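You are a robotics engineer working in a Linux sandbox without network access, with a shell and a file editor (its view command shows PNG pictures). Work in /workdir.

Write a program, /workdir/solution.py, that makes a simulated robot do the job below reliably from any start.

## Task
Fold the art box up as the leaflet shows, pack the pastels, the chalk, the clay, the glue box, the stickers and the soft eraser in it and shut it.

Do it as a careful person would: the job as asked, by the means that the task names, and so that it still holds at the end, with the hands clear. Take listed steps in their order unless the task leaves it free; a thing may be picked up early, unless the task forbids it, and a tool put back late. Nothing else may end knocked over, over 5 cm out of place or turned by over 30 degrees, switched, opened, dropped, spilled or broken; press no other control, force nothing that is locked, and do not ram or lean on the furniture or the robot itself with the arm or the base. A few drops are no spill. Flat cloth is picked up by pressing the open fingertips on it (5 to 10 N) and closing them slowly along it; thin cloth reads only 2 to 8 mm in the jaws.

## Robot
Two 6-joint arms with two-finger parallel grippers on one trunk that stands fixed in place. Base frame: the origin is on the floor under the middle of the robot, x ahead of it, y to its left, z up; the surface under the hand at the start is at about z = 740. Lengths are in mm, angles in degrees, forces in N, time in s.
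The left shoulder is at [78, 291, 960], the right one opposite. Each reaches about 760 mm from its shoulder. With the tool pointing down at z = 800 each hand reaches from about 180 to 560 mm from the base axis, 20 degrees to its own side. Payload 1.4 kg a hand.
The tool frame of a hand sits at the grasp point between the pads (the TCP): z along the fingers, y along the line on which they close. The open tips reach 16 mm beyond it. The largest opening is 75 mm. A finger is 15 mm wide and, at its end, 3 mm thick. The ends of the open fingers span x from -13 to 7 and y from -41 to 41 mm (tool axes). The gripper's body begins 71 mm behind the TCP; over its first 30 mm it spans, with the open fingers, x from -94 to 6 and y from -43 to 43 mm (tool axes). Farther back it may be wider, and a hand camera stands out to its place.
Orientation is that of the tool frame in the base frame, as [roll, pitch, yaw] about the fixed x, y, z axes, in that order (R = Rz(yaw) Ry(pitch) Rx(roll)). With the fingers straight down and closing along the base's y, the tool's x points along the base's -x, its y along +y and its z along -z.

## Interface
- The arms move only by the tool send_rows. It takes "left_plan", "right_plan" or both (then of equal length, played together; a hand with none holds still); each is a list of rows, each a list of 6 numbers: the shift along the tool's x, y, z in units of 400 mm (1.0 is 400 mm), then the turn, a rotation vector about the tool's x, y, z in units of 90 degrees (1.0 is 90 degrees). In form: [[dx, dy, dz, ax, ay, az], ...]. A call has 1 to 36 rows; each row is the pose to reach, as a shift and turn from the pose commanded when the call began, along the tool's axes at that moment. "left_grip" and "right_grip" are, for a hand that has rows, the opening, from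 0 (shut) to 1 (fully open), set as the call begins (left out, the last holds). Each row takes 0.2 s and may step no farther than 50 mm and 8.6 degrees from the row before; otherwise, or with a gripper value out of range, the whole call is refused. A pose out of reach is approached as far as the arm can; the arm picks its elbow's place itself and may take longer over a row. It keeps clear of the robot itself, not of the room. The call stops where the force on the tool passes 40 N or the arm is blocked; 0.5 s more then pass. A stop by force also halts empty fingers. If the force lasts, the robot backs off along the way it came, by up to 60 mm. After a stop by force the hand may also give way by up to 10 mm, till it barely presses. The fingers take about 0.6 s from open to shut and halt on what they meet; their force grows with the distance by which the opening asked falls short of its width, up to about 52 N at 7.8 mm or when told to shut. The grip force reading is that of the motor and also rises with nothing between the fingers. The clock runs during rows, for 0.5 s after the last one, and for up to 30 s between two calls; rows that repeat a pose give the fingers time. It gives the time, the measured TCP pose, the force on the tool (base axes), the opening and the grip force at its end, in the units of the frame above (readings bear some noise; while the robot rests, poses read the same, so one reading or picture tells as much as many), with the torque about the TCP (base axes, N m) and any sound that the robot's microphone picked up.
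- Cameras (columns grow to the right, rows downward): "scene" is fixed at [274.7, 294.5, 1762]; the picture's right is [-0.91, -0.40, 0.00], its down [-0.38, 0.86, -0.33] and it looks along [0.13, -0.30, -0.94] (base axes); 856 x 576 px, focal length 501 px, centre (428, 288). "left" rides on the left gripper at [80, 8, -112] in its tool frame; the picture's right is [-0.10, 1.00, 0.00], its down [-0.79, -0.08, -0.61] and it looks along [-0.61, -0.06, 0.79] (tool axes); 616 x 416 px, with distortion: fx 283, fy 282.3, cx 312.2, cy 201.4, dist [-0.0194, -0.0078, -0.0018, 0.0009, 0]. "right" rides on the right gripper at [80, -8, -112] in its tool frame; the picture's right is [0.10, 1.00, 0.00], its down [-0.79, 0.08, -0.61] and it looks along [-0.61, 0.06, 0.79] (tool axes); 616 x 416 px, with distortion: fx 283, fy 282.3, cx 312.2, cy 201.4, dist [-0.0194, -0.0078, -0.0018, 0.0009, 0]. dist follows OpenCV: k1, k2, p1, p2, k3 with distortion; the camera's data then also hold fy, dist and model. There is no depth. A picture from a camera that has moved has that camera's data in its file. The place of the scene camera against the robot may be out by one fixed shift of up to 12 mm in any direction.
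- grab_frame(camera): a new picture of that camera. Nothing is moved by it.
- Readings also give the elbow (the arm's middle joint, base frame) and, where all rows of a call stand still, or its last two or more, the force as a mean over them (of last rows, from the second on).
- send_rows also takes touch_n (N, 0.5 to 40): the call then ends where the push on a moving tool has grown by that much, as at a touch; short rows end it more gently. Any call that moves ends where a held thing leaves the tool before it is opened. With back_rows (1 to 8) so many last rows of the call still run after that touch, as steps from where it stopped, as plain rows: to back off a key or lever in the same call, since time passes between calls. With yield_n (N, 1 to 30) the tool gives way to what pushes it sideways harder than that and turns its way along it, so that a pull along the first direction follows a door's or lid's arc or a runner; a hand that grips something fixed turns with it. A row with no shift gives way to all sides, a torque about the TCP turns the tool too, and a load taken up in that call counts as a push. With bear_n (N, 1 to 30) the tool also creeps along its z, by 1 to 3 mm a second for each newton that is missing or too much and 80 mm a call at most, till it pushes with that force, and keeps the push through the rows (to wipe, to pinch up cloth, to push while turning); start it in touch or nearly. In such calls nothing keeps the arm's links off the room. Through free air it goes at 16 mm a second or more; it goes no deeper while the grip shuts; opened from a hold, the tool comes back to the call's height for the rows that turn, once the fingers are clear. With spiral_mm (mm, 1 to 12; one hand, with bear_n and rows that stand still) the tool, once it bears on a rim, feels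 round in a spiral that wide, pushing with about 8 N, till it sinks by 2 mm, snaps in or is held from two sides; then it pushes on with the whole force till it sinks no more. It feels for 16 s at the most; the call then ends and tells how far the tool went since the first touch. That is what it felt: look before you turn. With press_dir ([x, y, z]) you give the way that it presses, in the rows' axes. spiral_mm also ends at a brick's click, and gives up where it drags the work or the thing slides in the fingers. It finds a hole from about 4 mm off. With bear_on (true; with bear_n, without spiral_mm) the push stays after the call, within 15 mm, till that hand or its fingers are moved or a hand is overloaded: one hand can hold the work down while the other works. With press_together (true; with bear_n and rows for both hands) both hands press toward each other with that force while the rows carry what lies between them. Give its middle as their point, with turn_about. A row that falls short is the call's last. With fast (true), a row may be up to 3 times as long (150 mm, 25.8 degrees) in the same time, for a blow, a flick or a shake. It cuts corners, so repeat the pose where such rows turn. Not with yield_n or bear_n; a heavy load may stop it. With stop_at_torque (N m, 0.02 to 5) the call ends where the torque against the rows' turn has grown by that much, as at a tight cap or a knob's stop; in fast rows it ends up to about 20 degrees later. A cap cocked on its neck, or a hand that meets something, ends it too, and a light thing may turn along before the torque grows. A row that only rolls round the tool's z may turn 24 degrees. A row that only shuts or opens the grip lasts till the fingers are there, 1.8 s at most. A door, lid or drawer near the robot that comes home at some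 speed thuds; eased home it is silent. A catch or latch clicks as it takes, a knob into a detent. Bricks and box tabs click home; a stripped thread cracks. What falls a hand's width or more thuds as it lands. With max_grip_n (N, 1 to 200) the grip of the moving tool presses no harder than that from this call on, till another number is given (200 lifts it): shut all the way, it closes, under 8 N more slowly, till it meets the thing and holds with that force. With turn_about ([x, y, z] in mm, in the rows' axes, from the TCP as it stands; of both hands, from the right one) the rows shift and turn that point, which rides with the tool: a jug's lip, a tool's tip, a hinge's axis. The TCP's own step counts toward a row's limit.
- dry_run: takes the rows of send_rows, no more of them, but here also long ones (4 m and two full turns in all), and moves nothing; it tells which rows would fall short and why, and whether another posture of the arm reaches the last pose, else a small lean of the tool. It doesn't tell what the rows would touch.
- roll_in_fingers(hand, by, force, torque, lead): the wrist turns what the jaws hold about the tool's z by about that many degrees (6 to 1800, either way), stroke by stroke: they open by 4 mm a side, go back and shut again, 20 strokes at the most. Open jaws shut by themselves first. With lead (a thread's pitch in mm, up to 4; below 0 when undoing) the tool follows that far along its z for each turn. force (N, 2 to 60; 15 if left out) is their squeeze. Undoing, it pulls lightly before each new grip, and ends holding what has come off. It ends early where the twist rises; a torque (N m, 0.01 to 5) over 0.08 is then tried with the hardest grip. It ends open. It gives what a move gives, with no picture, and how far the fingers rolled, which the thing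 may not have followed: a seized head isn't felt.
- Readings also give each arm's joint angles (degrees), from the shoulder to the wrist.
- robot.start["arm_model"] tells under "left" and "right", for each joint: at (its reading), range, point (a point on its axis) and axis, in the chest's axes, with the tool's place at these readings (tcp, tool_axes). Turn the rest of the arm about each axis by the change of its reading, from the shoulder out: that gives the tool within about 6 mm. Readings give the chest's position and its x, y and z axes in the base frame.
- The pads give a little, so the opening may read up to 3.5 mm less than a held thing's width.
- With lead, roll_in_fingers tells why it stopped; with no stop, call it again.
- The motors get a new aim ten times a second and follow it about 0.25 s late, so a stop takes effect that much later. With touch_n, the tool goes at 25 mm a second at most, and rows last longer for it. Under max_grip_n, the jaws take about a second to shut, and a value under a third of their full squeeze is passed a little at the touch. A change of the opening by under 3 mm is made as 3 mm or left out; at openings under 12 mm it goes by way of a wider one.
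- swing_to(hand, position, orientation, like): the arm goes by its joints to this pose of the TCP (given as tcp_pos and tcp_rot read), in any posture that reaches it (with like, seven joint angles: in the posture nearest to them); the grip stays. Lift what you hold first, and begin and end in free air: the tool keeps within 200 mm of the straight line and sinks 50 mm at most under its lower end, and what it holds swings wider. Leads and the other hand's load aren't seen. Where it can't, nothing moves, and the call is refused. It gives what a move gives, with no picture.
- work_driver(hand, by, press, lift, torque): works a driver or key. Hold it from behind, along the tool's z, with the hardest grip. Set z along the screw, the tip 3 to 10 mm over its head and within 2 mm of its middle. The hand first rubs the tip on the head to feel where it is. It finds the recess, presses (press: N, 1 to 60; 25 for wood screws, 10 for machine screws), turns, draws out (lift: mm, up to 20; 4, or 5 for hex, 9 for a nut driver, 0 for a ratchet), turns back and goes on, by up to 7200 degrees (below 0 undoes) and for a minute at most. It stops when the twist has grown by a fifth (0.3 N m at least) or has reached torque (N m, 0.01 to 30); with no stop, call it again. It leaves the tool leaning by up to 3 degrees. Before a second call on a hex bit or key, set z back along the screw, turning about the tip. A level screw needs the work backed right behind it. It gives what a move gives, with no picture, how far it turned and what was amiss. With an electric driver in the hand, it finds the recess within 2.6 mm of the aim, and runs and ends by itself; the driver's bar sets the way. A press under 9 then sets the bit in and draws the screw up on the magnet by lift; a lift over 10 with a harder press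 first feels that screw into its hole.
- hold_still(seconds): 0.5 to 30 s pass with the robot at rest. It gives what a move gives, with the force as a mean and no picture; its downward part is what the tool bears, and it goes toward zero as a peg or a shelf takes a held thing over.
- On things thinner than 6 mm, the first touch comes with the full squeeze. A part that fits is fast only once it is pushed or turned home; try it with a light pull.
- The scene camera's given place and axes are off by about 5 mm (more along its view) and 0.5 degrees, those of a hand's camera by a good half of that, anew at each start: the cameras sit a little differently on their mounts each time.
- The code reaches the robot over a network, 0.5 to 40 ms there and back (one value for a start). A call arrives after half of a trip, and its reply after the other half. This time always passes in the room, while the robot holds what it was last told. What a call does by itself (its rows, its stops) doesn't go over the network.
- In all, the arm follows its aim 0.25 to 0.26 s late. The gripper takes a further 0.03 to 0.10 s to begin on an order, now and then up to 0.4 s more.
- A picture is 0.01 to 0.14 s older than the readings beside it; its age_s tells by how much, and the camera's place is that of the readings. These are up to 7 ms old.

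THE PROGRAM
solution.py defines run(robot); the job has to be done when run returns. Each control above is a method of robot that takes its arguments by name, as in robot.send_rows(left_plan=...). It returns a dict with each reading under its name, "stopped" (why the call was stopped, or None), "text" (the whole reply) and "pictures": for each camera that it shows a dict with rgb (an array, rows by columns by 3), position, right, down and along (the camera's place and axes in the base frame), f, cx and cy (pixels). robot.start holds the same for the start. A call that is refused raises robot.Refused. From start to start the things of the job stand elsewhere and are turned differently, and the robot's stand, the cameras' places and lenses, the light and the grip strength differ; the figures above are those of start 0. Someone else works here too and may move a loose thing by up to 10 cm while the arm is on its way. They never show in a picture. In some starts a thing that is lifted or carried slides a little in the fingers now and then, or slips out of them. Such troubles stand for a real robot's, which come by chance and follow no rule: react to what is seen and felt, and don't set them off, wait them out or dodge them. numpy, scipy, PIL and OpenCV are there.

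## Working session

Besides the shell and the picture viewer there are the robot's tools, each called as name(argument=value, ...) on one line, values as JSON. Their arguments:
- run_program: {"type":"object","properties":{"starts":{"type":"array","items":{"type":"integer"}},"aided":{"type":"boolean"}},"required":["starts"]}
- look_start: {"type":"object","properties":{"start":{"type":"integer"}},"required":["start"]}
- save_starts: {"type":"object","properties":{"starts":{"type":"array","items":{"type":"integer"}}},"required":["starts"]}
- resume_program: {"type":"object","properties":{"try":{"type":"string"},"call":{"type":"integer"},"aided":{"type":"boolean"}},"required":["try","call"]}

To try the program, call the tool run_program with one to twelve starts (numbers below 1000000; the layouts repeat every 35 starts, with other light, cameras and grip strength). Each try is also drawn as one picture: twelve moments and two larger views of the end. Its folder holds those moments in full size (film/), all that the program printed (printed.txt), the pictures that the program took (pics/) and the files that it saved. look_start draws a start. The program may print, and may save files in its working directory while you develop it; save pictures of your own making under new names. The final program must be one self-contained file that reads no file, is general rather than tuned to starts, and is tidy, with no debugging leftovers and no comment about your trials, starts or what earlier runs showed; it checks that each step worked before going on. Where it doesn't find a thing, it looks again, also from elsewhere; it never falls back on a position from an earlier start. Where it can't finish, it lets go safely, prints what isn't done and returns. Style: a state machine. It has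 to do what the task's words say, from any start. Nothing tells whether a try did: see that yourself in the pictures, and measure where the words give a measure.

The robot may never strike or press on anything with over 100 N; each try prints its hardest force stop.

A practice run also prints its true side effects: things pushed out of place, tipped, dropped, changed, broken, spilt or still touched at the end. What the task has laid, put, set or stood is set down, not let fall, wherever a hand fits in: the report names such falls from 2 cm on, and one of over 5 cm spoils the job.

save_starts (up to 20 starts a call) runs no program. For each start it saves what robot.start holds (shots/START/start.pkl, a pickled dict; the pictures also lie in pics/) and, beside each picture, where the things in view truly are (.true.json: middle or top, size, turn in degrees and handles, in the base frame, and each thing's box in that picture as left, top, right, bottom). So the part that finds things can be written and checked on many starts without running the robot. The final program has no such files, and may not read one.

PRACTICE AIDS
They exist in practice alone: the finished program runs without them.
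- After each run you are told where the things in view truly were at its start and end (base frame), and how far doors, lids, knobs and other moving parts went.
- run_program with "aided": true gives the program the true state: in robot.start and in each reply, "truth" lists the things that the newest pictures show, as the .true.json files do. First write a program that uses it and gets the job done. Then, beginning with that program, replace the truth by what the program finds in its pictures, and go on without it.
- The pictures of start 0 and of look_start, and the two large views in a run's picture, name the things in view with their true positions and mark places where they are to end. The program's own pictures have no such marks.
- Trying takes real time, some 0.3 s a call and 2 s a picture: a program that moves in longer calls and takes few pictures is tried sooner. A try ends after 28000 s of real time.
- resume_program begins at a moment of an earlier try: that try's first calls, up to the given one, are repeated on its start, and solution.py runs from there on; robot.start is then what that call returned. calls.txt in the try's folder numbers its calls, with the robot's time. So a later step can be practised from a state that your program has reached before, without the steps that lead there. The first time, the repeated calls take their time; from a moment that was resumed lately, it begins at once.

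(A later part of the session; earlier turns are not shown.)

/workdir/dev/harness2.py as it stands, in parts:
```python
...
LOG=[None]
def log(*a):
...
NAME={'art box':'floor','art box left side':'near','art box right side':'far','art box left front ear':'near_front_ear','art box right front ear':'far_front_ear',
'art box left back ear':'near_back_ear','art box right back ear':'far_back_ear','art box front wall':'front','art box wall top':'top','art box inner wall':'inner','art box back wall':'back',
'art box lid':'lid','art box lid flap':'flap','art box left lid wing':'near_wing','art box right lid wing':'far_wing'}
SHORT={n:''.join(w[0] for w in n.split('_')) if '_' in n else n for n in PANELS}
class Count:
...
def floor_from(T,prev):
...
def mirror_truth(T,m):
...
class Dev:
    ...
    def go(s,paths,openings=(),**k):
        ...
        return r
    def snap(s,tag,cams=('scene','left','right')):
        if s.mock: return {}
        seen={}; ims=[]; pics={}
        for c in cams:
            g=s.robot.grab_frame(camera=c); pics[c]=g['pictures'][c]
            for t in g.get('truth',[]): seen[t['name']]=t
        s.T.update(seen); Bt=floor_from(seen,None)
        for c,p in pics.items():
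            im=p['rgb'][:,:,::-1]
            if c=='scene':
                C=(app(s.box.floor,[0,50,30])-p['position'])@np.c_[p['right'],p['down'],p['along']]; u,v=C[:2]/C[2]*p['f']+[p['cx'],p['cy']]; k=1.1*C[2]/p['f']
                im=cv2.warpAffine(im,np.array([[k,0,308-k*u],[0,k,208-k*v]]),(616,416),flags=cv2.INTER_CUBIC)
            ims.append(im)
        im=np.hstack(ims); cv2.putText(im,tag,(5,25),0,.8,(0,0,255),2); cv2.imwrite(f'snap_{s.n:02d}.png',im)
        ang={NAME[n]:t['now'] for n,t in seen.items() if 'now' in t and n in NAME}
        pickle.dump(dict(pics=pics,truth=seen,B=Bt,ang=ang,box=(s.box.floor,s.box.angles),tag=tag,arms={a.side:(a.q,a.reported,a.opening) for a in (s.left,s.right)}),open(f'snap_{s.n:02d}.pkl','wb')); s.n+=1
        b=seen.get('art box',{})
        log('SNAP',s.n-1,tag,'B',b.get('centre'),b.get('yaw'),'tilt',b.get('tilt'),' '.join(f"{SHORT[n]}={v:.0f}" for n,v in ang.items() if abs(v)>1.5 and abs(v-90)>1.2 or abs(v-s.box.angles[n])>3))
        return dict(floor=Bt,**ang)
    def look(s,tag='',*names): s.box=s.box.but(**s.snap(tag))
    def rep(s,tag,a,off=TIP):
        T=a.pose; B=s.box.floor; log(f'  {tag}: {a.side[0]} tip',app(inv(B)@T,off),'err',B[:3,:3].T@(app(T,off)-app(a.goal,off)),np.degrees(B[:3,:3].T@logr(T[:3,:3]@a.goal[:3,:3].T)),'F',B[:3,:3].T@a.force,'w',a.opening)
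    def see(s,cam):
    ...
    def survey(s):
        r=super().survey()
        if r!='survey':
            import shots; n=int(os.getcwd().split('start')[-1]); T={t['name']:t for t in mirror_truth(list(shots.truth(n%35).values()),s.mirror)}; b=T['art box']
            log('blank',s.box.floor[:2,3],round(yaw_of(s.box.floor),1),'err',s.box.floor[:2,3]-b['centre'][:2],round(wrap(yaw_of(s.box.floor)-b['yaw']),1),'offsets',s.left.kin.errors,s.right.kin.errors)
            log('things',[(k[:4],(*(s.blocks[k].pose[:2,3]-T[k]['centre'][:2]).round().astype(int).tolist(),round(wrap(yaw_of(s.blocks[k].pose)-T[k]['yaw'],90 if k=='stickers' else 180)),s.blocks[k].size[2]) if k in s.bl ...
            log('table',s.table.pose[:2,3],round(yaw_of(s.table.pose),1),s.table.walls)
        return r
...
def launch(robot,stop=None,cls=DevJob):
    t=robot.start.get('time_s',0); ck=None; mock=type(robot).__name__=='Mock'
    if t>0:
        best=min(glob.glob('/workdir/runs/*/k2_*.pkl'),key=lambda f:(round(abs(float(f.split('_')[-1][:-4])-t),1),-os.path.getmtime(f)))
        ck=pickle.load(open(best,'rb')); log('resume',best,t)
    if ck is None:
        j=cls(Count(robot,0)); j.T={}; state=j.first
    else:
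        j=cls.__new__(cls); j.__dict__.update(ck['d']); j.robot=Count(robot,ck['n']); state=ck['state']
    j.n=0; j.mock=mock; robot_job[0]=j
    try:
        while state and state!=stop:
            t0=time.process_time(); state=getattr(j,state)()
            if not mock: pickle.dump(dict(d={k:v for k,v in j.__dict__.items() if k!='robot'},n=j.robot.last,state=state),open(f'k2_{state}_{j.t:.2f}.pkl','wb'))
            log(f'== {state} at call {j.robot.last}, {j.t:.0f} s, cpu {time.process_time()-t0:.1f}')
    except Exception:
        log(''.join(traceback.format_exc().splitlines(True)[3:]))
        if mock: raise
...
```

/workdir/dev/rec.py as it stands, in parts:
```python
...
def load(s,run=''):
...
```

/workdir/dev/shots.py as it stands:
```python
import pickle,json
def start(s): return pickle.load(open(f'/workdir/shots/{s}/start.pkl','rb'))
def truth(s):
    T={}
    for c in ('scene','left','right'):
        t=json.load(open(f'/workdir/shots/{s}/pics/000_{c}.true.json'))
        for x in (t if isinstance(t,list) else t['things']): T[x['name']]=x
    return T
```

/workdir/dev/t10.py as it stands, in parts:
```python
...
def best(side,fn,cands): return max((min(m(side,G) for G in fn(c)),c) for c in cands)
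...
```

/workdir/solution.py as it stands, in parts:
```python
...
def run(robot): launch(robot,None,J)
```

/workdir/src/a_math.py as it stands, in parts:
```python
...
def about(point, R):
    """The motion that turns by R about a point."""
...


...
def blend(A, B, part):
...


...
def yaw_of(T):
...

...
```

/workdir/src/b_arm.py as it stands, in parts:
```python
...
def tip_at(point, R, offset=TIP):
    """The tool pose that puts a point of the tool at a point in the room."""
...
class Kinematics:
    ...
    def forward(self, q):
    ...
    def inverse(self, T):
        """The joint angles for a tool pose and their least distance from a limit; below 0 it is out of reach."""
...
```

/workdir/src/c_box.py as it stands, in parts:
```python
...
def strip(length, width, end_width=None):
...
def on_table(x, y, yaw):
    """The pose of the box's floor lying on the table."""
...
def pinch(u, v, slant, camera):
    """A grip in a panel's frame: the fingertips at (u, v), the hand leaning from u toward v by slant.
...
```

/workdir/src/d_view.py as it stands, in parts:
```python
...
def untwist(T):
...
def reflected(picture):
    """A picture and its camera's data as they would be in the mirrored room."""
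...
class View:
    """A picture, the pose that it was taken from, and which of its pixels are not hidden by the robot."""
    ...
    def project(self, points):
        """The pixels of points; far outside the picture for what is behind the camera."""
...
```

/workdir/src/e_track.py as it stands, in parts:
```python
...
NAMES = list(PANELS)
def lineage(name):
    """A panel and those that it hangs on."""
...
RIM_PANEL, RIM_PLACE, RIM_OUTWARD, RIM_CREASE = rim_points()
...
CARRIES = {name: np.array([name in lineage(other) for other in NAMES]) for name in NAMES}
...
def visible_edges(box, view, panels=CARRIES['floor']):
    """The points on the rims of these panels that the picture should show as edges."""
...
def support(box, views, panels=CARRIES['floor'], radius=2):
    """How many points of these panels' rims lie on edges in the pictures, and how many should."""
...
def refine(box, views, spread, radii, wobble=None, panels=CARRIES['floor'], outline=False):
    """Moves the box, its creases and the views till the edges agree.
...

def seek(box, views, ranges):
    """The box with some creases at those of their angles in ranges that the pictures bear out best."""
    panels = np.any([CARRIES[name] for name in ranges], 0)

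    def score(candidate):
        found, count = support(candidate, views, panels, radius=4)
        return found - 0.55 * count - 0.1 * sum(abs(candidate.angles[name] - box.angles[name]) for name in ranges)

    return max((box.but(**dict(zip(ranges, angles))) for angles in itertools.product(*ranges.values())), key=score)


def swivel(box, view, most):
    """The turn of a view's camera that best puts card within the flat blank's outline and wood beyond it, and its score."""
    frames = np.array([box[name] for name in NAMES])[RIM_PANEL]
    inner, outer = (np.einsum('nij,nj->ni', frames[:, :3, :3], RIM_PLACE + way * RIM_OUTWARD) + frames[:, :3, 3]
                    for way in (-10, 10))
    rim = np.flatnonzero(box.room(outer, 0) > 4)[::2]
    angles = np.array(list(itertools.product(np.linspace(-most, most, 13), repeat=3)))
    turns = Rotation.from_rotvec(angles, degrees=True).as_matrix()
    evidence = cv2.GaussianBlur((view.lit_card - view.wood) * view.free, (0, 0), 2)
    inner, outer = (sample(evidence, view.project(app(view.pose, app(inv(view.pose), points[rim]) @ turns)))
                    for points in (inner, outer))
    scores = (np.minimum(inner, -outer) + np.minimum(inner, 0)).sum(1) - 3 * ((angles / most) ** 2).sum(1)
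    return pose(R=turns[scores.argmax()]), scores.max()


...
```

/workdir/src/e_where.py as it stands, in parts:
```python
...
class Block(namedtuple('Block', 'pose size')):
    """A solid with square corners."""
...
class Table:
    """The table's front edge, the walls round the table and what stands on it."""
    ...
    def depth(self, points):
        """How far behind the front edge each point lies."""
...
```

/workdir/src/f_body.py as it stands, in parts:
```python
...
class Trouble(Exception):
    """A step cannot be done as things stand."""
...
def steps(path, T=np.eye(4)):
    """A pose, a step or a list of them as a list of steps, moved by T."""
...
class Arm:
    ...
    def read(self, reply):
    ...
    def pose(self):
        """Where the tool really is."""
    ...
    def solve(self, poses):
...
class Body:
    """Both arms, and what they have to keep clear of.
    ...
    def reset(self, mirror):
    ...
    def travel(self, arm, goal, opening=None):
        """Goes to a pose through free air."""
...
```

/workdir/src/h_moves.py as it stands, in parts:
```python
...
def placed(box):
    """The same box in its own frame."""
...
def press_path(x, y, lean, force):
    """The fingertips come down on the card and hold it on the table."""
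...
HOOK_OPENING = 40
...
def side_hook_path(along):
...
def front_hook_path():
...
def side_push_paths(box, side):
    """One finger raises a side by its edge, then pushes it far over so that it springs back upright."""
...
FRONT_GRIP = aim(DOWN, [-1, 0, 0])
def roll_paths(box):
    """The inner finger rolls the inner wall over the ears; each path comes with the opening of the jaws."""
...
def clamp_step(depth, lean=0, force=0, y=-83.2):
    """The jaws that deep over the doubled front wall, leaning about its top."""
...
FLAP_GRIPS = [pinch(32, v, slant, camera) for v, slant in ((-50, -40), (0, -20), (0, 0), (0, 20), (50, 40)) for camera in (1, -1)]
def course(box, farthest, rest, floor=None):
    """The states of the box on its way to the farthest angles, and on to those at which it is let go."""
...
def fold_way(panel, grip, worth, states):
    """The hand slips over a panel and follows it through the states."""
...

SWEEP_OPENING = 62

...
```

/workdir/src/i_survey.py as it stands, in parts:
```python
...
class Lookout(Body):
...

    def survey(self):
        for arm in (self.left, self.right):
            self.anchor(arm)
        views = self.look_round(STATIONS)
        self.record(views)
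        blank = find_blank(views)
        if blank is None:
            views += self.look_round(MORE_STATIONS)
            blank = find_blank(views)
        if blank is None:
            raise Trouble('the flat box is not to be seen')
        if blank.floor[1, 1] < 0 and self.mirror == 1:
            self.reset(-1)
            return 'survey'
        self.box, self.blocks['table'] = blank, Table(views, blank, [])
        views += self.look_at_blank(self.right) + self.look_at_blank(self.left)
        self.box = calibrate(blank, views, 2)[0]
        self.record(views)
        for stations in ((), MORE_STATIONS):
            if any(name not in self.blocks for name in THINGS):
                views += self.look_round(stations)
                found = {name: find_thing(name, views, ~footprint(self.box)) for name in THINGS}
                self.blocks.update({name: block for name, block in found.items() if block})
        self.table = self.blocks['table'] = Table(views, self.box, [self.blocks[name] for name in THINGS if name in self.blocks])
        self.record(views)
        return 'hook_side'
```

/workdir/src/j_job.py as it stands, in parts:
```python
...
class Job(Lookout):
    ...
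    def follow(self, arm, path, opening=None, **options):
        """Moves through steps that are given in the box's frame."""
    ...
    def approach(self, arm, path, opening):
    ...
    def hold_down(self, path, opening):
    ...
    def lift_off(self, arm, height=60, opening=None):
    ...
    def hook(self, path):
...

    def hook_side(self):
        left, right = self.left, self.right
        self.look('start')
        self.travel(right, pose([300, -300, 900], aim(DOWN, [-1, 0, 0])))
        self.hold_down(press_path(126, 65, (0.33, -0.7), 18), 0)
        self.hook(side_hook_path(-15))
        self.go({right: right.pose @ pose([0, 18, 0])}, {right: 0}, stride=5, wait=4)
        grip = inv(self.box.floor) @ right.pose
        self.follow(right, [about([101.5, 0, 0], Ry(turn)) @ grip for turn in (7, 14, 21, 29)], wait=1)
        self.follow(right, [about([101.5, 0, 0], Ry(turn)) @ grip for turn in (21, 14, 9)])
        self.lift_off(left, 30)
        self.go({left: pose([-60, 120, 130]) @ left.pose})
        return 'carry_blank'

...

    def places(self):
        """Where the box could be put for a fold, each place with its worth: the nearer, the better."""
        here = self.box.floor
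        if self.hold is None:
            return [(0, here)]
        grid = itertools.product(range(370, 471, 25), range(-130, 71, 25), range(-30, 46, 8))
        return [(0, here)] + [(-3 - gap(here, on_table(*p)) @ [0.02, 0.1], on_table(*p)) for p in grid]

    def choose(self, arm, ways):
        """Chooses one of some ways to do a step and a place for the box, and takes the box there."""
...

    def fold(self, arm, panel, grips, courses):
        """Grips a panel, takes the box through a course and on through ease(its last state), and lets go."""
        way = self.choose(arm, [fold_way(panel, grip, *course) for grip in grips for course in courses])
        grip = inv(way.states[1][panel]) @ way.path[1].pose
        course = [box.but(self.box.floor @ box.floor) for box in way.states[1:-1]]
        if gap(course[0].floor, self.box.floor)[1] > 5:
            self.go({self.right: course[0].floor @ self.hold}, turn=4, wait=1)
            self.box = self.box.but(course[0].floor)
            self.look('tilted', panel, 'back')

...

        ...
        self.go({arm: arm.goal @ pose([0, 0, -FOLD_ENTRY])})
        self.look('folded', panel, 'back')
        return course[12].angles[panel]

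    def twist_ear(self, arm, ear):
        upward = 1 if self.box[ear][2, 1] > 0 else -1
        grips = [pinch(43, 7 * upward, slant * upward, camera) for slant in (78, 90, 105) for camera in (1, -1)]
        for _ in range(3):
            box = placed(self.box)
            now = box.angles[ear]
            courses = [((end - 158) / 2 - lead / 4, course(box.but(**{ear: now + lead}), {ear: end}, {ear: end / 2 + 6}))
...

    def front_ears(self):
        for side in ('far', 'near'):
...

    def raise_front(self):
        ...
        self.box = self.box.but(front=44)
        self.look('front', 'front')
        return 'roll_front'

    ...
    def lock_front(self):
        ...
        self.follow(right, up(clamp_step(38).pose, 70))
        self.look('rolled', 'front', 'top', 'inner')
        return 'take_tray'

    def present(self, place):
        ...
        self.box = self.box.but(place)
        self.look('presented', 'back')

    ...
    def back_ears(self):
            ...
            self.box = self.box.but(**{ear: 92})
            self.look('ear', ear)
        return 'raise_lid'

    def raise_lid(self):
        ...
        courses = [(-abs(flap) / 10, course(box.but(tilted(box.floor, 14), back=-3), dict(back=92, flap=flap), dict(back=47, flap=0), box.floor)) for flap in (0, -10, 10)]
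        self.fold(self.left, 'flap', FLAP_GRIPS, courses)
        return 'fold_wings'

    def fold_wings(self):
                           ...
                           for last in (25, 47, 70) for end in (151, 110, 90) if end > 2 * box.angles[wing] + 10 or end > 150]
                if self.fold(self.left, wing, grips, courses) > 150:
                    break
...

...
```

```bash
cd /workdir; python3 - <<'E'
p='src/e_track.py'; s=open(p).read()
a=s.index('def seek('); b=s.index('def swivel(')
s=s[:a]+'''def seek(box, views, crease, low, high):
    """The box with a crease at the angle between low and high that the pictures bear out best."""
    def score(angle):
        found, count = support(box.but(**{crease: angle}), views, CARRIES[crease], radius=4)
        return found - 0.55 * count - 0.1 * abs(angle - box.angles[crease])

    return box.but(**{crease: max(np.arange(low, high + 1, 2 if crease in ('back', 'lid') else 4.0), key=score)})


ON_TABLE, IN_HAND = np.array([5, 5, 0.3, 0.2, 0.2, 2]), np.array([4, 4, 3, 3, 1.5, 2])


def track(box, views, ranges, doubt):
    """Fits the box to new pictures. The creases in ranges may be anywhere in them, and the floor is off by doubt."""
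    known = ~np.any([CARRIES[name] for name in ranges] + [np.zeros(len(NAMES), bool)], 0)
    box = refine(box, views, {'floor': doubt}, (14, 10, 7, 5, 3), panels=known).box
    for name in ranges:
        box = seek(box, views, name, *ranges[name])
    spread = {name: 6 if name in ranges else 1.5 for name in NAMES[1:] if name in ranges or box.angles[name]}
    return refine(box, views, {'floor': doubt / 2, **spread}, (6, 4, 3, 2))


'''+s[b:]
open(p,'w').write(s)

p='src/i_survey.py'; s=open(p).read()
s=s.replace('''    def survey(self):''','''    def look(self, doubt=ON_TABLE, **ranges):
        """Brings the box up to date from all three cameras, and gives the share of its edges that were seen."""
        if doubt is ON_TABLE:
            self.box = self.box.but(on_table(*self.box.floor[:2, 3], yaw_of(self.box.floor)))
        self.views = [self.see(camera) for camera in (self.scene, self.left.camera, self.right.camera)]
        self.fit = track(self.box, self.views, ranges, doubt)
        self.box = self.fit.box
        found, count = support(self.box, self.views)
        return found / max(count, 1)

    def survey(self):''')
s=s.replace("        return 'hook_side'\n","        return 'plan_work'\n")
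open(p,'w').write(s)

p='src/h_moves.py'; s=open(p).read()
s=s.replace('''SWEEP_OPENING = 62''','''def ear_ways(box, ear):
    """The ways to twist an ear in: all at once, or only part of the way."""
    box, upward = placed(box), np.sign(box[ear][2, 1])
    now = box.angles[ear]
    return [fold_way(ear, pinch(43, 7 * upward, slant * upward, camera), (end - 158) / 2 - lead / 4,
                     course(box.but(**{ear: now + lead}), {ear: end}, {ear: end / 2 + 6}))
            for slant in (78, 90, 105) for camera in (1, -1)
            for lead in (0, 10) for end in (158, 152, 100, 85, 70) if end > now + 45]


def carry_pose(box, angle, height=0):
    """The grip on the near side, standing at an angle, by which the blank is carried."""
    return up(box.but(near=angle)['near'] @ pinch(24, 15, 28, 1), height)


FLOOR_PRESS = press_path(0, 78, (0.2, -0.7), 20)


def tray_paths():
    """What the right hand has to reach to make the tray: for each step, the paths of which it needs one."""
    flat = Box(np.eye(4))
    tray = flat.but(near=89, far=89, front=44)
    choices = [[steps([carry_pose(flat, 90, 30), carry_pose(flat, 120), carry_pose(flat, 64)])],
               [sum(side_push_paths(flat.but(far=20), 'far'), [])], [sum(side_push_paths(flat.but(near=62), 'near'), [])],
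               [front_hook_path()], [sum([path for path, _ in roll_paths(tray)], []) + [clamp_step(29, -13), clamp_step(36)]]]
    for ear in ('far_front_ear', 'near_front_ear'):
        for now, end in ((-38, 70), (45, 152)):
            ways = ear_ways(tray.but(**{ear: now}), ear)
            choices.append([way.path[:14:3] + way.path[13:14] for way in ways if way.states[13].angles[ear] == end])
    return choices


SWEEP_OPENING = 62''')
open(p,'w').write(s)

p='src/j_job.py'; s=open(p).read()
a=s.index('    def hook_side(self):'); b=s.index('    def places(self):')
s=s[:a]+'''    def plan_work(self):
        """Chooses where the tray is to be made."""
        flat, choices = placed(self.box), tray_paths()
        places = np.array([on_table(*p) for p in itertools.product(range(340, 461, 15), range(-220, 101, 16), range(-45, 1, 5))])
        slack = self.left.solve(places @ FLOOR_PRESS[0].pose)[1] + 2
        for paths in choices:
            places, slack = places[slack > 2], slack[slack > 2]
            reach = [self.right.solve(places[:, None] @ np.array([step.pose for step in path]))[1].min(1) for path in paths]
            slack = np.minimum(slack, np.max(reach, 0))
        hand = self.right.kin.hand(HOOK_OPENING)
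        swept = np.vstack([np.c_[app(step.pose, hand[:, :3]), hand[:, 3]] for paths in choices[:5] for step in paths[0]])
        low = swept[swept[:, 2] - swept[:, 3] < 30]
        rim = np.einsum('nij,nj->ni', np.array([flat[name] for name in NAMES])[RIM_PANEL, :3], np.c_[RIM_PLACE, np.ones(len(RIM_PLACE))])[::3]
        options = []
        for place, worth in zip(places[slack > 2], np.minimum(slack[slack > 2], 7)):
            dragged = np.vstack([app(blend(self.box.floor, place, part), rim) for part in (0.25, 0.5, 0.75, 1)])
            room = min(self.table.room(dragged[-len(rim):], -10).min(), self.table.room(app(place, swept[:, :3]), swept[:, 3]).min(),
                       self.table.depth(app(place, [(-101, -87, 0), (-101, 87, 0), (-20, -215, 0)])).min())
            rooms = {name: min(self.blocks[name].room(dragged, 0).min(), self.blocks[name].room(app(place, low[:, :3]), low[:, 3]).min() + 8)
                     for name in THINGS if name in self.blocks}
            crowded = [name for name in rooms if rooms[name] < 14]
            if room > 12:
                room = min([room, 30] + [rooms[name] for name in rooms if name not in crowded])
                options.append((worth + room / 6 - gap(place, self.box.floor) @ [0.005, 0.02] - 6 * len(crowded), place, crowded))
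        if not options:
            raise Trouble('there is no room to fold the box')
        worth, self.work, self.crowded = max(options, key=lambda option: option[0])
        self.log('work', round(worth, 1), self.work[:2, 3], round(yaw_of(self.work)), self.crowded)
        return 'hook_side'

    def hook_side(self):
        left, right = self.left, self.right
        self.look()
        self.hold_down(press_path(126, 65, (0.33, -0.7), 18), 0)
        self.hook(side_hook_path(-15))
        self.go({right: right.pose @ pose([0, 18, 0])}, {right: 0}, stride=5, wait=4)
        self.rep('side', right)
        grip = inv(self.box.floor) @ right.pose
        self.follow(right, [about([101.5, 0, 0], Ry(turn)) @ grip for turn in (7, 14, 21, 29)], wait=1)
        self.follow(right, [about([101.5, 0, 0], Ry(turn)) @ grip for turn in (21, 14, 9)])
        self.lift_off(left, 30)
        self.go({left: pose([-60, 120, 130]) @ left.pose})
        return 'carry_blank'

    def carry_blank(self):
        right, there = self.right, self.box.but(self.work)
        self.go({right: carry_pose(self.box, 75, 45)})
        self.go({right: [carry_pose(self.box.but(blend(self.box.floor, self.work, part)), 75 + 15 * part, 45 - 15 * part)
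                         for part in (0.25, 0.5, 0.75, 1)] + [carry_pose(there, 90, -2)]}, turn=5, wait=1)
        self.go({right: [carry_pose(there, angle, -3) for angle in (100, 110, 120)]}, wait=1)
        self.go({right: [carry_pose(there, angle, -1) for angle in (105, 90, 75, 64)]}, wait=1)
        self.grip(right, 30, 4)
        self.box = there.but(near=62, far=20)
        self.go({right: right.goal @ pose([0, 0, -50])})
        self.travel(right, self.work @ tip_at([60, -120, 120], aim([0, 0.3, -1], [0, -1, 0])))
        self.look(2.5 * ON_TABLE, near=(30, 90), far=(0, 50))
        self.hold_down(FLOOR_PRESS, 60)
        return 'raise_sides'

    def raise_sides(self):
        for side in ('far', 'near'):
            way, back = side_push_paths(self.box, side)
            self.approach(self.right, way, 40)
            self.follow(self.right, way[1], wait=1)
            self.follow(self.right, way[2:], stride=8, wait=2)
            self.follow(self.right, back, stride=8)
            ears = side + '_front_ear', side + '_back_ear'
            self.box = self.box.but(**{side: 89}, **dict.fromkeys(ears, -38))
            self.look(**{side: (50, 110)}, **dict.fromkeys(ears, (-60, 10)))
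        return 'front_ears'

'''+s[b:]
a=s.index('    def fold(self'); b=s.index('        way = self.choose(arm, [fold_way(panel, grip, *course)')
s=s.replace('''    def fold(self, arm, panel, grips, courses):''','''    def fold(self, arm, panel, ways):''').replace("self.choose(arm, [fold_way(panel, grip, *course) for grip in grips for course in courses])","self.choose(arm, ways)")
s=s.replace("self.look('tilted', panel, 'back')","self.look(IN_HAND, back=(-20, 10))").replace("self.look('folded', panel, 'back')","self.look(**{name: (-40, 120) for name in lineage(panel)[::-1] if name in (panel, 'back', 'lid')})")
a=s.index('    def twist_ear('); b=s.index('    def front_ears(')
s=s[:a]+'''    def twist_ear(self, arm, ear):
        for _ in range(3):
            if self.fold(arm, ear, ear_ways(self.box, ear)) > 150:
                break

'''+s[b:]
s=s.replace("self.look('front', 'front')","self.look(front=(0, 80))").replace("self.look('rolled', 'front', 'top', 'inner')","self.look(front=(40, 95))")
s=s.replace("self.look('presented', 'back')","self.look(back=(-5, 60))").replace("self.look('ear', ear)","self.look(**{ear: (-40, 120)})")
s=s.replace("self.fold(self.left, 'flap', FLAP_GRIPS, courses)","self.fold(self.left, 'flap', [fold_way('flap', grip, *c) for grip in FLAP_GRIPS for c in courses])").replace("self.fold(self.left, wing, grips, courses)","self.fold(self.left, wing, [fold_way(wing, grip, *c) for grip in grips for c in courses])")
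import re
s=re.sub(r"; self\.snap\([^\n]*","",s)
open(p,'w').write(s)
p='src/i_survey.py'; s=open(p).read()
s=s.replace("if doubt is ON_TABLE:","if doubt is not IN_HAND:"); open(p,'w').write(s)

p='dev/harness2.py'; s=open(p).read()
a=s.index("    def snap(s,tag"); b=s.index("    def rep(")
s=s[:a]+'''    def snap(s,tag,views=None,note=''):
        if s.mock: return
        views=views or [s.see(c) for c in (s.scene,s.left.camera,s.right.camera)]
        seen={t['name']:t for v in views for t in v.raw['truth']}; ims=[]
        for v in views:
            im=np.ascontiguousarray(v.raw['pic']['rgb'][:,:,::-1]); px=visible_edges(s.box,v).pixels if note else np.zeros((0,2))
            if not v.camera.arm:
                p=app(s.box.floor,[0,50,30]); u=v.project(p); k=v.focal[0]/np.linalg.norm(p-v.pose[:3,3])*1.0
                im=cv2.warpAffine(im,np.array([[1/k,0,308-u[0]/k],[0,1/k,208-u[1]/k]]),(616,416),flags=cv2.INTER_CUBIC); px=(px-u)/k+[308,208]
            for p in px: cv2.circle(im,tuple((p*16).astype(int)),14,(0,0,255),-1,cv2.LINE_AA,4)
            ims.append(im)
        im=np.hstack(ims); cv2.putText(im,f'{s.n} {tag}',(5,25),0,.8,(0,0,255),2); cv2.imwrite(f'snap_{s.n:02d}.png',im)
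        ang={NAME[n]:t['now'] for n,t in seen.items() if 'now' in t and n in NAME}; b=seen.get('art box'); Bt=floor_from(seen,None)
        if note: pickle.dump(dict(raw=[v.raw for v in views],before=s.before,box=s.box,cal={c.name:(c.mount,c.wood,c.arm and c.arm.kin.errors) for c in (s.scene,s.left.camera,s.right.camera)}),open(f'snap_{s.n:02d}.pkl','wb'))
        e='' if Bt is None else untwist(inv(s.shift@Bt)@s.box.floor)[[0,1,5]]
        log('SNAP',s.n,tag,note,s.box.floor[:2,3].round(),round(yaw_of(s.box.floor)),'err',e,'tilt',b and b['tilt'],' '.join(f"{SHORT[n]}={v:.0f}"+(f"/{ang[n]:.0f}" if n in ang and abs(ang[n]-v)>2.5 else '' if n in ang else '?') for n,v in s.box.angles.items() if n in tag.split() or abs(ang.get(n,v)-v)>2.5)); s.n+=1
    def look(s,*a,**k):
        if s.mock: return 1
        s.before=(s.box,a,k); r=super().look(*a,**k); s.snap(' '.join(k) or 'look',s.views,f'{r:.2f}'); return r
'''+s[b:]
s=s.replace("b=T['art box']\n            log('blank'","b=T['art box']; s.shift=s.box.floor@inv(floor_from(T,None))\n            log('blank'")
s=s.replace("if k!='robot'}","if k not in('robot','views')}")
open(p,'w').write(s)
E
cat > dev/mk2.py <<'E'
"""mk2.py stop [from] [run]: offline reach check from a checkpoint, then write the dev stub"""
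import sys,os,glob,pickle,traceback
from harness2 import *
import shots
class Mock:
    Refused=Exception
    def __init__(s): s.start={}; s.t=0; s.w={}
    def swing_to(s,**k): return dict(stopped=None,text='',time_s=s.t)
    def send_rows(s,**k):
        r=dict(stopped=None,text='heard: click')
        for n in ('left','right'):
            if n+'_grip' in k: s.w[n]=max(k[n+'_grip']*75,2)
        s.t+=.2*len(k.get('left_plan') or k['right_plan'])+.5; r['time_s']=s.t; return r
class MockJob(DevJob):
    def note(s,r):
        if 'left_tcp_pos' in r: return super().note(r)
        for a in (s.left,s.right): a.q=a.kin.inverse(a.goal)[0]; a.reported=a.plain.forward(a.q); a.opening=s.robot.r.w.get(a.name,a.opening)
        s.t=r['time_s']; s.heard+='click'; return r
def brief(f='log.txt'): return ''.join(l for l in open(f) if not l.startswith('  ') or any(k in l for k in ('CLOSE','route')))
if __name__=='__main__':
    stop=sys.argv[1] if len(sys.argv)>1 and sys.argv[1]!='-' else None
    open('/workdir/solution.py','w').write(f"import sys; sys.path.insert(0,'/workdir/dev')\nfrom harness2 import *\ndef run(robot): launch(robot,{stop!r})\n")
    if len(sys.argv)>2:
        m=Mock(); os.makedirs('/tmp/mock',exist_ok=True); os.chdir('/tmp/mock')
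        f=max(glob.glob(f'/workdir/runs/{sys.argv[3] if len(sys.argv)>3 else ""}*/k2_{sys.argv[2]}_*.pkl'),key=os.path.getmtime); ck=pickle.load(open(f,'rb')); os.utime(f)
        print('resume',f.split('/')[3],'call',ck['n']); m.start['time_s']=m.t=ck['d']['t']
        try: launch(m,stop,MockJob); print(brief(),'mock ok')
        except Exception: print(open('log.txt').read()[-1500:])
E
cat > dev/fake.py <<'E'
"""a survey checkpoint for every layout from its start pictures and the truth -> /tmp/fake/S.pkl"""
from mk2 import *
os.makedirs('/tmp/fake',exist_ok=True)
for n in map(int,sys.argv[1:]):
    m=Mock(); m.start=shots.start(n); T=shots.truth(n); j=MockJob.__new__(MockJob); j.mock=True; Body.__init__(j,m)
    if cos(T['art box']['yaw'])<0: j.reset(-1)
    T={t['name']:t for t in mirror_truth(list(T.values()),j.mirror)}; box=Box(floor_from(T,None))
    balls=[np.concatenate(p) for p in zip(*[a.kin.balls(a.q,a.opening) for a in (j.left,j.right)])]
    V=[View(c,m.start['pictures'][c.name] if j.mirror==1 else reflected(m.start['pictures'][c.name]),balls) for c in (j.scene,j.left.camera,j.right.camera)]
    for v in V:
        if v.camera.arm: v.pose=v.pose@swivel(box,v,8)[0]
        refine(box,[v],{},(20,14,9,6,4,2),np.repeat([8,3] if v.camera.arm else [8,.5],3),outline=True)
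        f,c=support(box,[v]); v.good=not v.camera.arm or f>max(25,.6*c)
    for k in THINGS:
        if k in T: j.blocks[k]=Block(pose([*T[k]['centre'][:2],740+THINGS[k].size[2]/2],Rz(T[k]['yaw'])),THINGS[k].size)
    j.box=box; j.table=Table([v for v in V if v.good],box,list(j.blocks.values())); j.blocks['table']=j.table
    for a in (j.left,j.right): a.command=a.goal=pose([330,-300*a.kin.sign,960],FRONT_GRIP); a.q=a.kin.inverse(a.goal)[0]; a.reported=a.plain.forward(a.q); a.adrift=False
    print(n,[k for k in THINGS if k not in T],box.floor[:2,3].round(),round(yaw_of(box.floor)),j.table.pose[:2,3].round(),round(yaw_of(j.table.pose)),[(w[:2].round(1).tolist(),round(e)) for w,e in j.table.walls])
    pickle.dump({k:v for k,v in j.__dict__.items() if k!='robot'},open(f'/tmp/fake/{n}.pkl','wb'))
E
cat > dev/all.py <<'E'
"""all.py stop [starts]: mock runs from the fake surveys"""
from mk2 import *
import harness2,multiprocessing,io
def one(n):
    harness2.LOG[0]=io.StringIO(); j=MockJob.__new__(MockJob); j.__dict__.update(pickle.load(open(f'/tmp/fake/{n}.pkl','rb'))); j.robot=Count(Mock(),0); state='plan_work'; t=time.process_time()
    try:
        while state and state!=sys.argv[1]: log(f'[{state}]'); state=getattr(j,state)()
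    except Trouble as e: log('FAIL',e)
    except Exception: log(traceback.format_exc()[-700:])
    L=[l.strip() for l in harness2.LOG[0].getvalue().split('\n') if l and (not l.startswith('  ') or 'CLOSE' in l and int(l.split()[2])<0 or 'route' in l and int(l.split()[2])<-8)]
    return f'{n} ({time.process_time()-t:.0f}s) '+' '.join(l for l,m in zip(L,L[1:]+['[']) if not(l[0]=='[' and m[0]=='['))
with multiprocessing.Pool(2) as p:
    for r in p.imap(one,[int(a) for a in sys.argv[2:]] or range(35)): print(r,flush=True)
E
cd dev; export OMP_NUM_THREADS=1; python3 fake.py $(seq 0 17) > /tmp/o1 & python3 fake.py $(seq 18 34) > /tmp/o2; wait; cat /tmp/o1 /tmp/o2; python3 all.py hook_side
```

```text
0 [] [523. -47.] -22 [306. -47.] 0 [([0.0, -1.0], 472)]
1 [] [451. -93.] -18 [258. -93.] 0 [([0.0, 1.0], 800), ([0.0, -1.0], 476)]
2 [] [399. -88.] 6 [258. -88.] 0 [([0.0, 1.0], 736), ([0.0, -1.0], 520)]
3 [] [386. -65.] 33 [118. 228.] -48 [([0.7, -0.7], 928), ([-0.7, -0.7], 101)]
4 [] [ 420. -366.] -38 [ 264. -253.] -36 [([0.8, -0.6], 964), ([0.6, 0.8], 822), ([-0.6, -0.8], 445)]
5 [] [386. -16.] 12 [208. 341.] -64 [([0.4, -0.9], 758), ([-0.9, -0.4], -28)]
6 [] [364. -77.] -25 [363. -77.] 28 [([-0.5, 0.9], 510), ([0.5, -0.9], 809)]
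7 [] [ 358. -341.] -66 [ 229. -223.] -42 [([0.7, -0.7], 987), ([-0.7, -0.7], 407)]
8 [] [410.  90.] 28 [ 123. -187.] 44 [([0.7, 0.7], 895), ([-0.7, 0.7], 250)]
9 [] [484. -66.] -26 [305. -66.] 0 [([0.0, -1.0], 476)]
10 [] [ 413. -158.] 36 [167. 156.] -52 [([0.6, -0.8], 982), ([-0.8, -0.6], 172)]
11 [] [ 510. -111.] -23 [ 307. -111.] 0 [([0.0, 1.0], 760), ([0.0, -1.0], 472)]
12 [] [472. -49.] 26 [257. -51.] 0 [([-0.0, 1.0], 756), ([0.0, -1.0], 479)]
13 [] [ 450. -109.] 5 [ 305. -109.] 0 [([0.0, 1.0], 768), ([0.0, -1.0], 524)]
14 [] [403.  -8.] 13 [ 227. -319.] 60 [([-0.9, 0.5], 119), ([0.9, -0.5], 991)]
15 [] [398. -75.] 10 [253. -74.] 0 [([0.0, 1.0], 771), ([-0.0, -1.0], 469)]
16 [] [ 413. -116.] 26 [ 258. -116.] 0 [([0.0, -1.0], 524)]
17 [] [388. -19.] 33 [252. 356.] -70 [([0.3, -0.9], 691), ([-0.9, -0.3], -74)]
18 [] [391.  58.] 0 [270.  63.] -2 [([-0.0, -1.0], 402)]
19 [] [ 503. -105.] -13 [ 302. -105.] 0 [([0.0, -1.0], 576)]
20 [] [ 421. -136.] -25 [ 337. -158.] 15 [([0.3, -1.0], 723)]
21 [] [ 521. -101.] 13 [ 258. -101.] 0 [([0.0, -1.0], 528)]
22 [] [367. -99.] 20 [ 190. -454.] 64 [([0.4, 0.9], 928), ([-0.9, 0.4], 8)]
23 [] [ 450. -146.] -5 [ 255. -146.] 0 [([0.0, -1.0], 528)]
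24 [] [ 503. -173.] -14 [ 354. -173.] 0 [([0.0, -1.0], 576)]
25 [] [ 461. -111.] -1 [ 254. -111.] 0 [([0.0, 1.0], 776), ([0.0, -1.0], 524)]
26 [] [413. -97.] 5 [ 313. -364.] 70 [([-0.9, 0.4], 60), ([0.9, -0.4], 982)]
27 [] [ 442. -141.] -20 [ 391. -158.] 18 [([-0.3, 0.9], 556), ([0.3, -0.9], 766)]
28 [] [542. -69.] 32 [305. -69.] 0 [([0.0, 1.0], 800), ([0.0, -1.0], 476)]
29 [] [463. -37.] 22 [306. -37.] 0 [([0.0, -1.0], 472)]
30 [] [480. -93.] 0 [255. -93.] 0 [([0.0, 1.0], 528)]
31 [] [499. -80.] -20 [304. -78.] 0 [([0.0, 1.0], 779), ([-0.0, -1.0], 471)]
32 [] [430.  37.] 26 [294. 412.] -70 [([0.3, -0.9], 659), ([-0.9, -0.3], -129)]
33 [] [ 446. -127.] 5 [ 446. -128.] 70 [([0.4, 0.9], 823), ([0.9, -0.4], 744)]
34 [] [525.  17.] 25 [354.  17.] 0 [([0.0, -1.0], 424)]
0 (2s) [plan_work] work 7.0 [460. -76.] -30 []
1 (2s) [plan_work] work 11.8 [415. -92.] -20 []
2 (2s) [plan_work] work 9.5 [ 400. -140.] -15 []
3 (2s) [plan_work] work 11.1 [340. -60.] 0 []
4 (2s) [plan_work] FAIL there is no room to fold the box
5 (2s) [plan_work] work 5.5 [355. -12.] -5 ['soft eraser']
6 (2s) [plan_work] FAIL there is no room to fold the box
7 (2s) [plan_work] work 1.6 [ 430. -204.] -25 ['clay']
8 (2s) [plan_work] work 10.9 [340.  36.] -5 []
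9 (2s) [plan_work] work 9.4 [460. -92.] -30 []
10 (2s) [plan_work] work 8.3 [ 415. -124.] -20 []
11 (2s) [plan_work] work 9.4 [ 460. -108.] -30 []
12 (2s) [plan_work] work 8.3 [400. -92.] -15 []
13 (2s) [plan_work] work 2.5 [460. -92.] -35 ['clay']
14 (2s) [plan_work] FAIL there is no room to fold the box
15 (2s) [plan_work] work 3.7 [400. -76.] -15 ['clay']
16 (2s) [plan_work] work 4.8 [ 430. -124.] -30 ['soft eraser']
17 (2s) [plan_work] work 10.1 [370. -12.] -10 []
18 (2s) [plan_work] work 9.3 [415. -12.] -25 []
19 (2s) [plan_work] work 9.4 [460. -92.] -35 []
20 (2s) [plan_work] FAIL there is no room to fold the box
21 (2s) [plan_work] work 9.0 [430. -60.] -30 []
22 (2s) [plan_work] work 3.2 [400. -76.] -15 ['clay']
23 (2s) [plan_work] work 5.6 [ 400. -108.] -10 ['soft eraser']
24 (2s) [plan_work] FAIL there is no room to fold the box
25 (2s) [plan_work] work 5.5 [ 400. -108.] -10 ['stickers']
26 (2s) [plan_work] work 8.6 [415. -76.] -20 []
27 (2s) [plan_work] FAIL there is no room to fold the box
28 (2s) [plan_work] work 2.3 [ 460. -108.] -30 ['soft eraser']
29 (2s) [plan_work] work 1.9 [460. -76.] -35 ['clay']
30 (2s) [plan_work] work 9.7 [430. -28.] -25 []
31 (2s) [plan_work] work 9.2 [460. -60.] -35 []
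32 (2s) [plan_work] FAIL there is no room to fold the box
33 (2s) [plan_work] FAIL there is no room to fold the box
34 (2s) [plan_work] FAIL there is no room to fold the box
```

```bash
cd /workdir && ls && wc -l src/*.py dev/*.py && ls runs | tail -10
```

```text
bak
dev
pics
runs
shots
solution.py
src
start0
   113 src/a_math.py
   122 src/b_arm.py
    91 src/c_box.py
   112 src/d_view.py
   212 src/e_track.py
   186 src/e_where.py
   224 src/f_body.py
   188 src/h_moves.py
    88 src/i_survey.py
   270 src/j_job.py
    13 dev/all.py
    63 dev/base.py
    24 dev/c1.py
    13 dev/coll.py
   109 dev/core.py
    27 dev/e1.py
    20 dev/e2.py
    13 dev/e3.py
    31 dev/e4.py
    19 dev/e5.py
    15 dev/e6.py
    11 dev/e7.py
    19 dev/fake.py
    49 dev/geo.py
    68 dev/harness.py
   121 dev/harness2.py
   138 dev/job.py
     4 dev/lib.py
    20 dev/mk.py
    28 dev/mk2.py
    30 dev/mock.py
    73 dev/mot.py
    18 dev/ov.py
    18 dev/p1.py
    23 dev/rec.py
     8 dev/shots.py
    13 dev/show.py
     9 dev/t1.py
    23 dev/t10.py
    10 dev/t11.py
     9 dev/t12.py
    24 dev/t13.py
     6 dev/t14.py
    46 dev/t15.py
    19 dev/t16.py
    29 dev/t2.py
    74 dev/t3.py
    43 dev/t4.py
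    14 dev/t5.py
    15 dev/t6.py
    16 dev/t7.py
    16 dev/t8.py
    13 dev/t9.py
    16 dev/top.py
    14 dev/top2.py
    23 dev/v1.py
    11 dev/v10.py
     5 dev/v11.py
    11 dev/v12.py
    12 dev/v13.py
    10 dev/v2.py
     8 dev/v3.py
    14 dev/v4.py
    23 dev/v5.py
    15 dev/v6.py
    12 dev/v7.py
    11 dev/v8.py
    26 dev/v9.py
  3171 total
039_start1
039_start14
039_start2
039_start25
039_start8
040_start2
041_start1
041_start2
042_start2
043_start2
```

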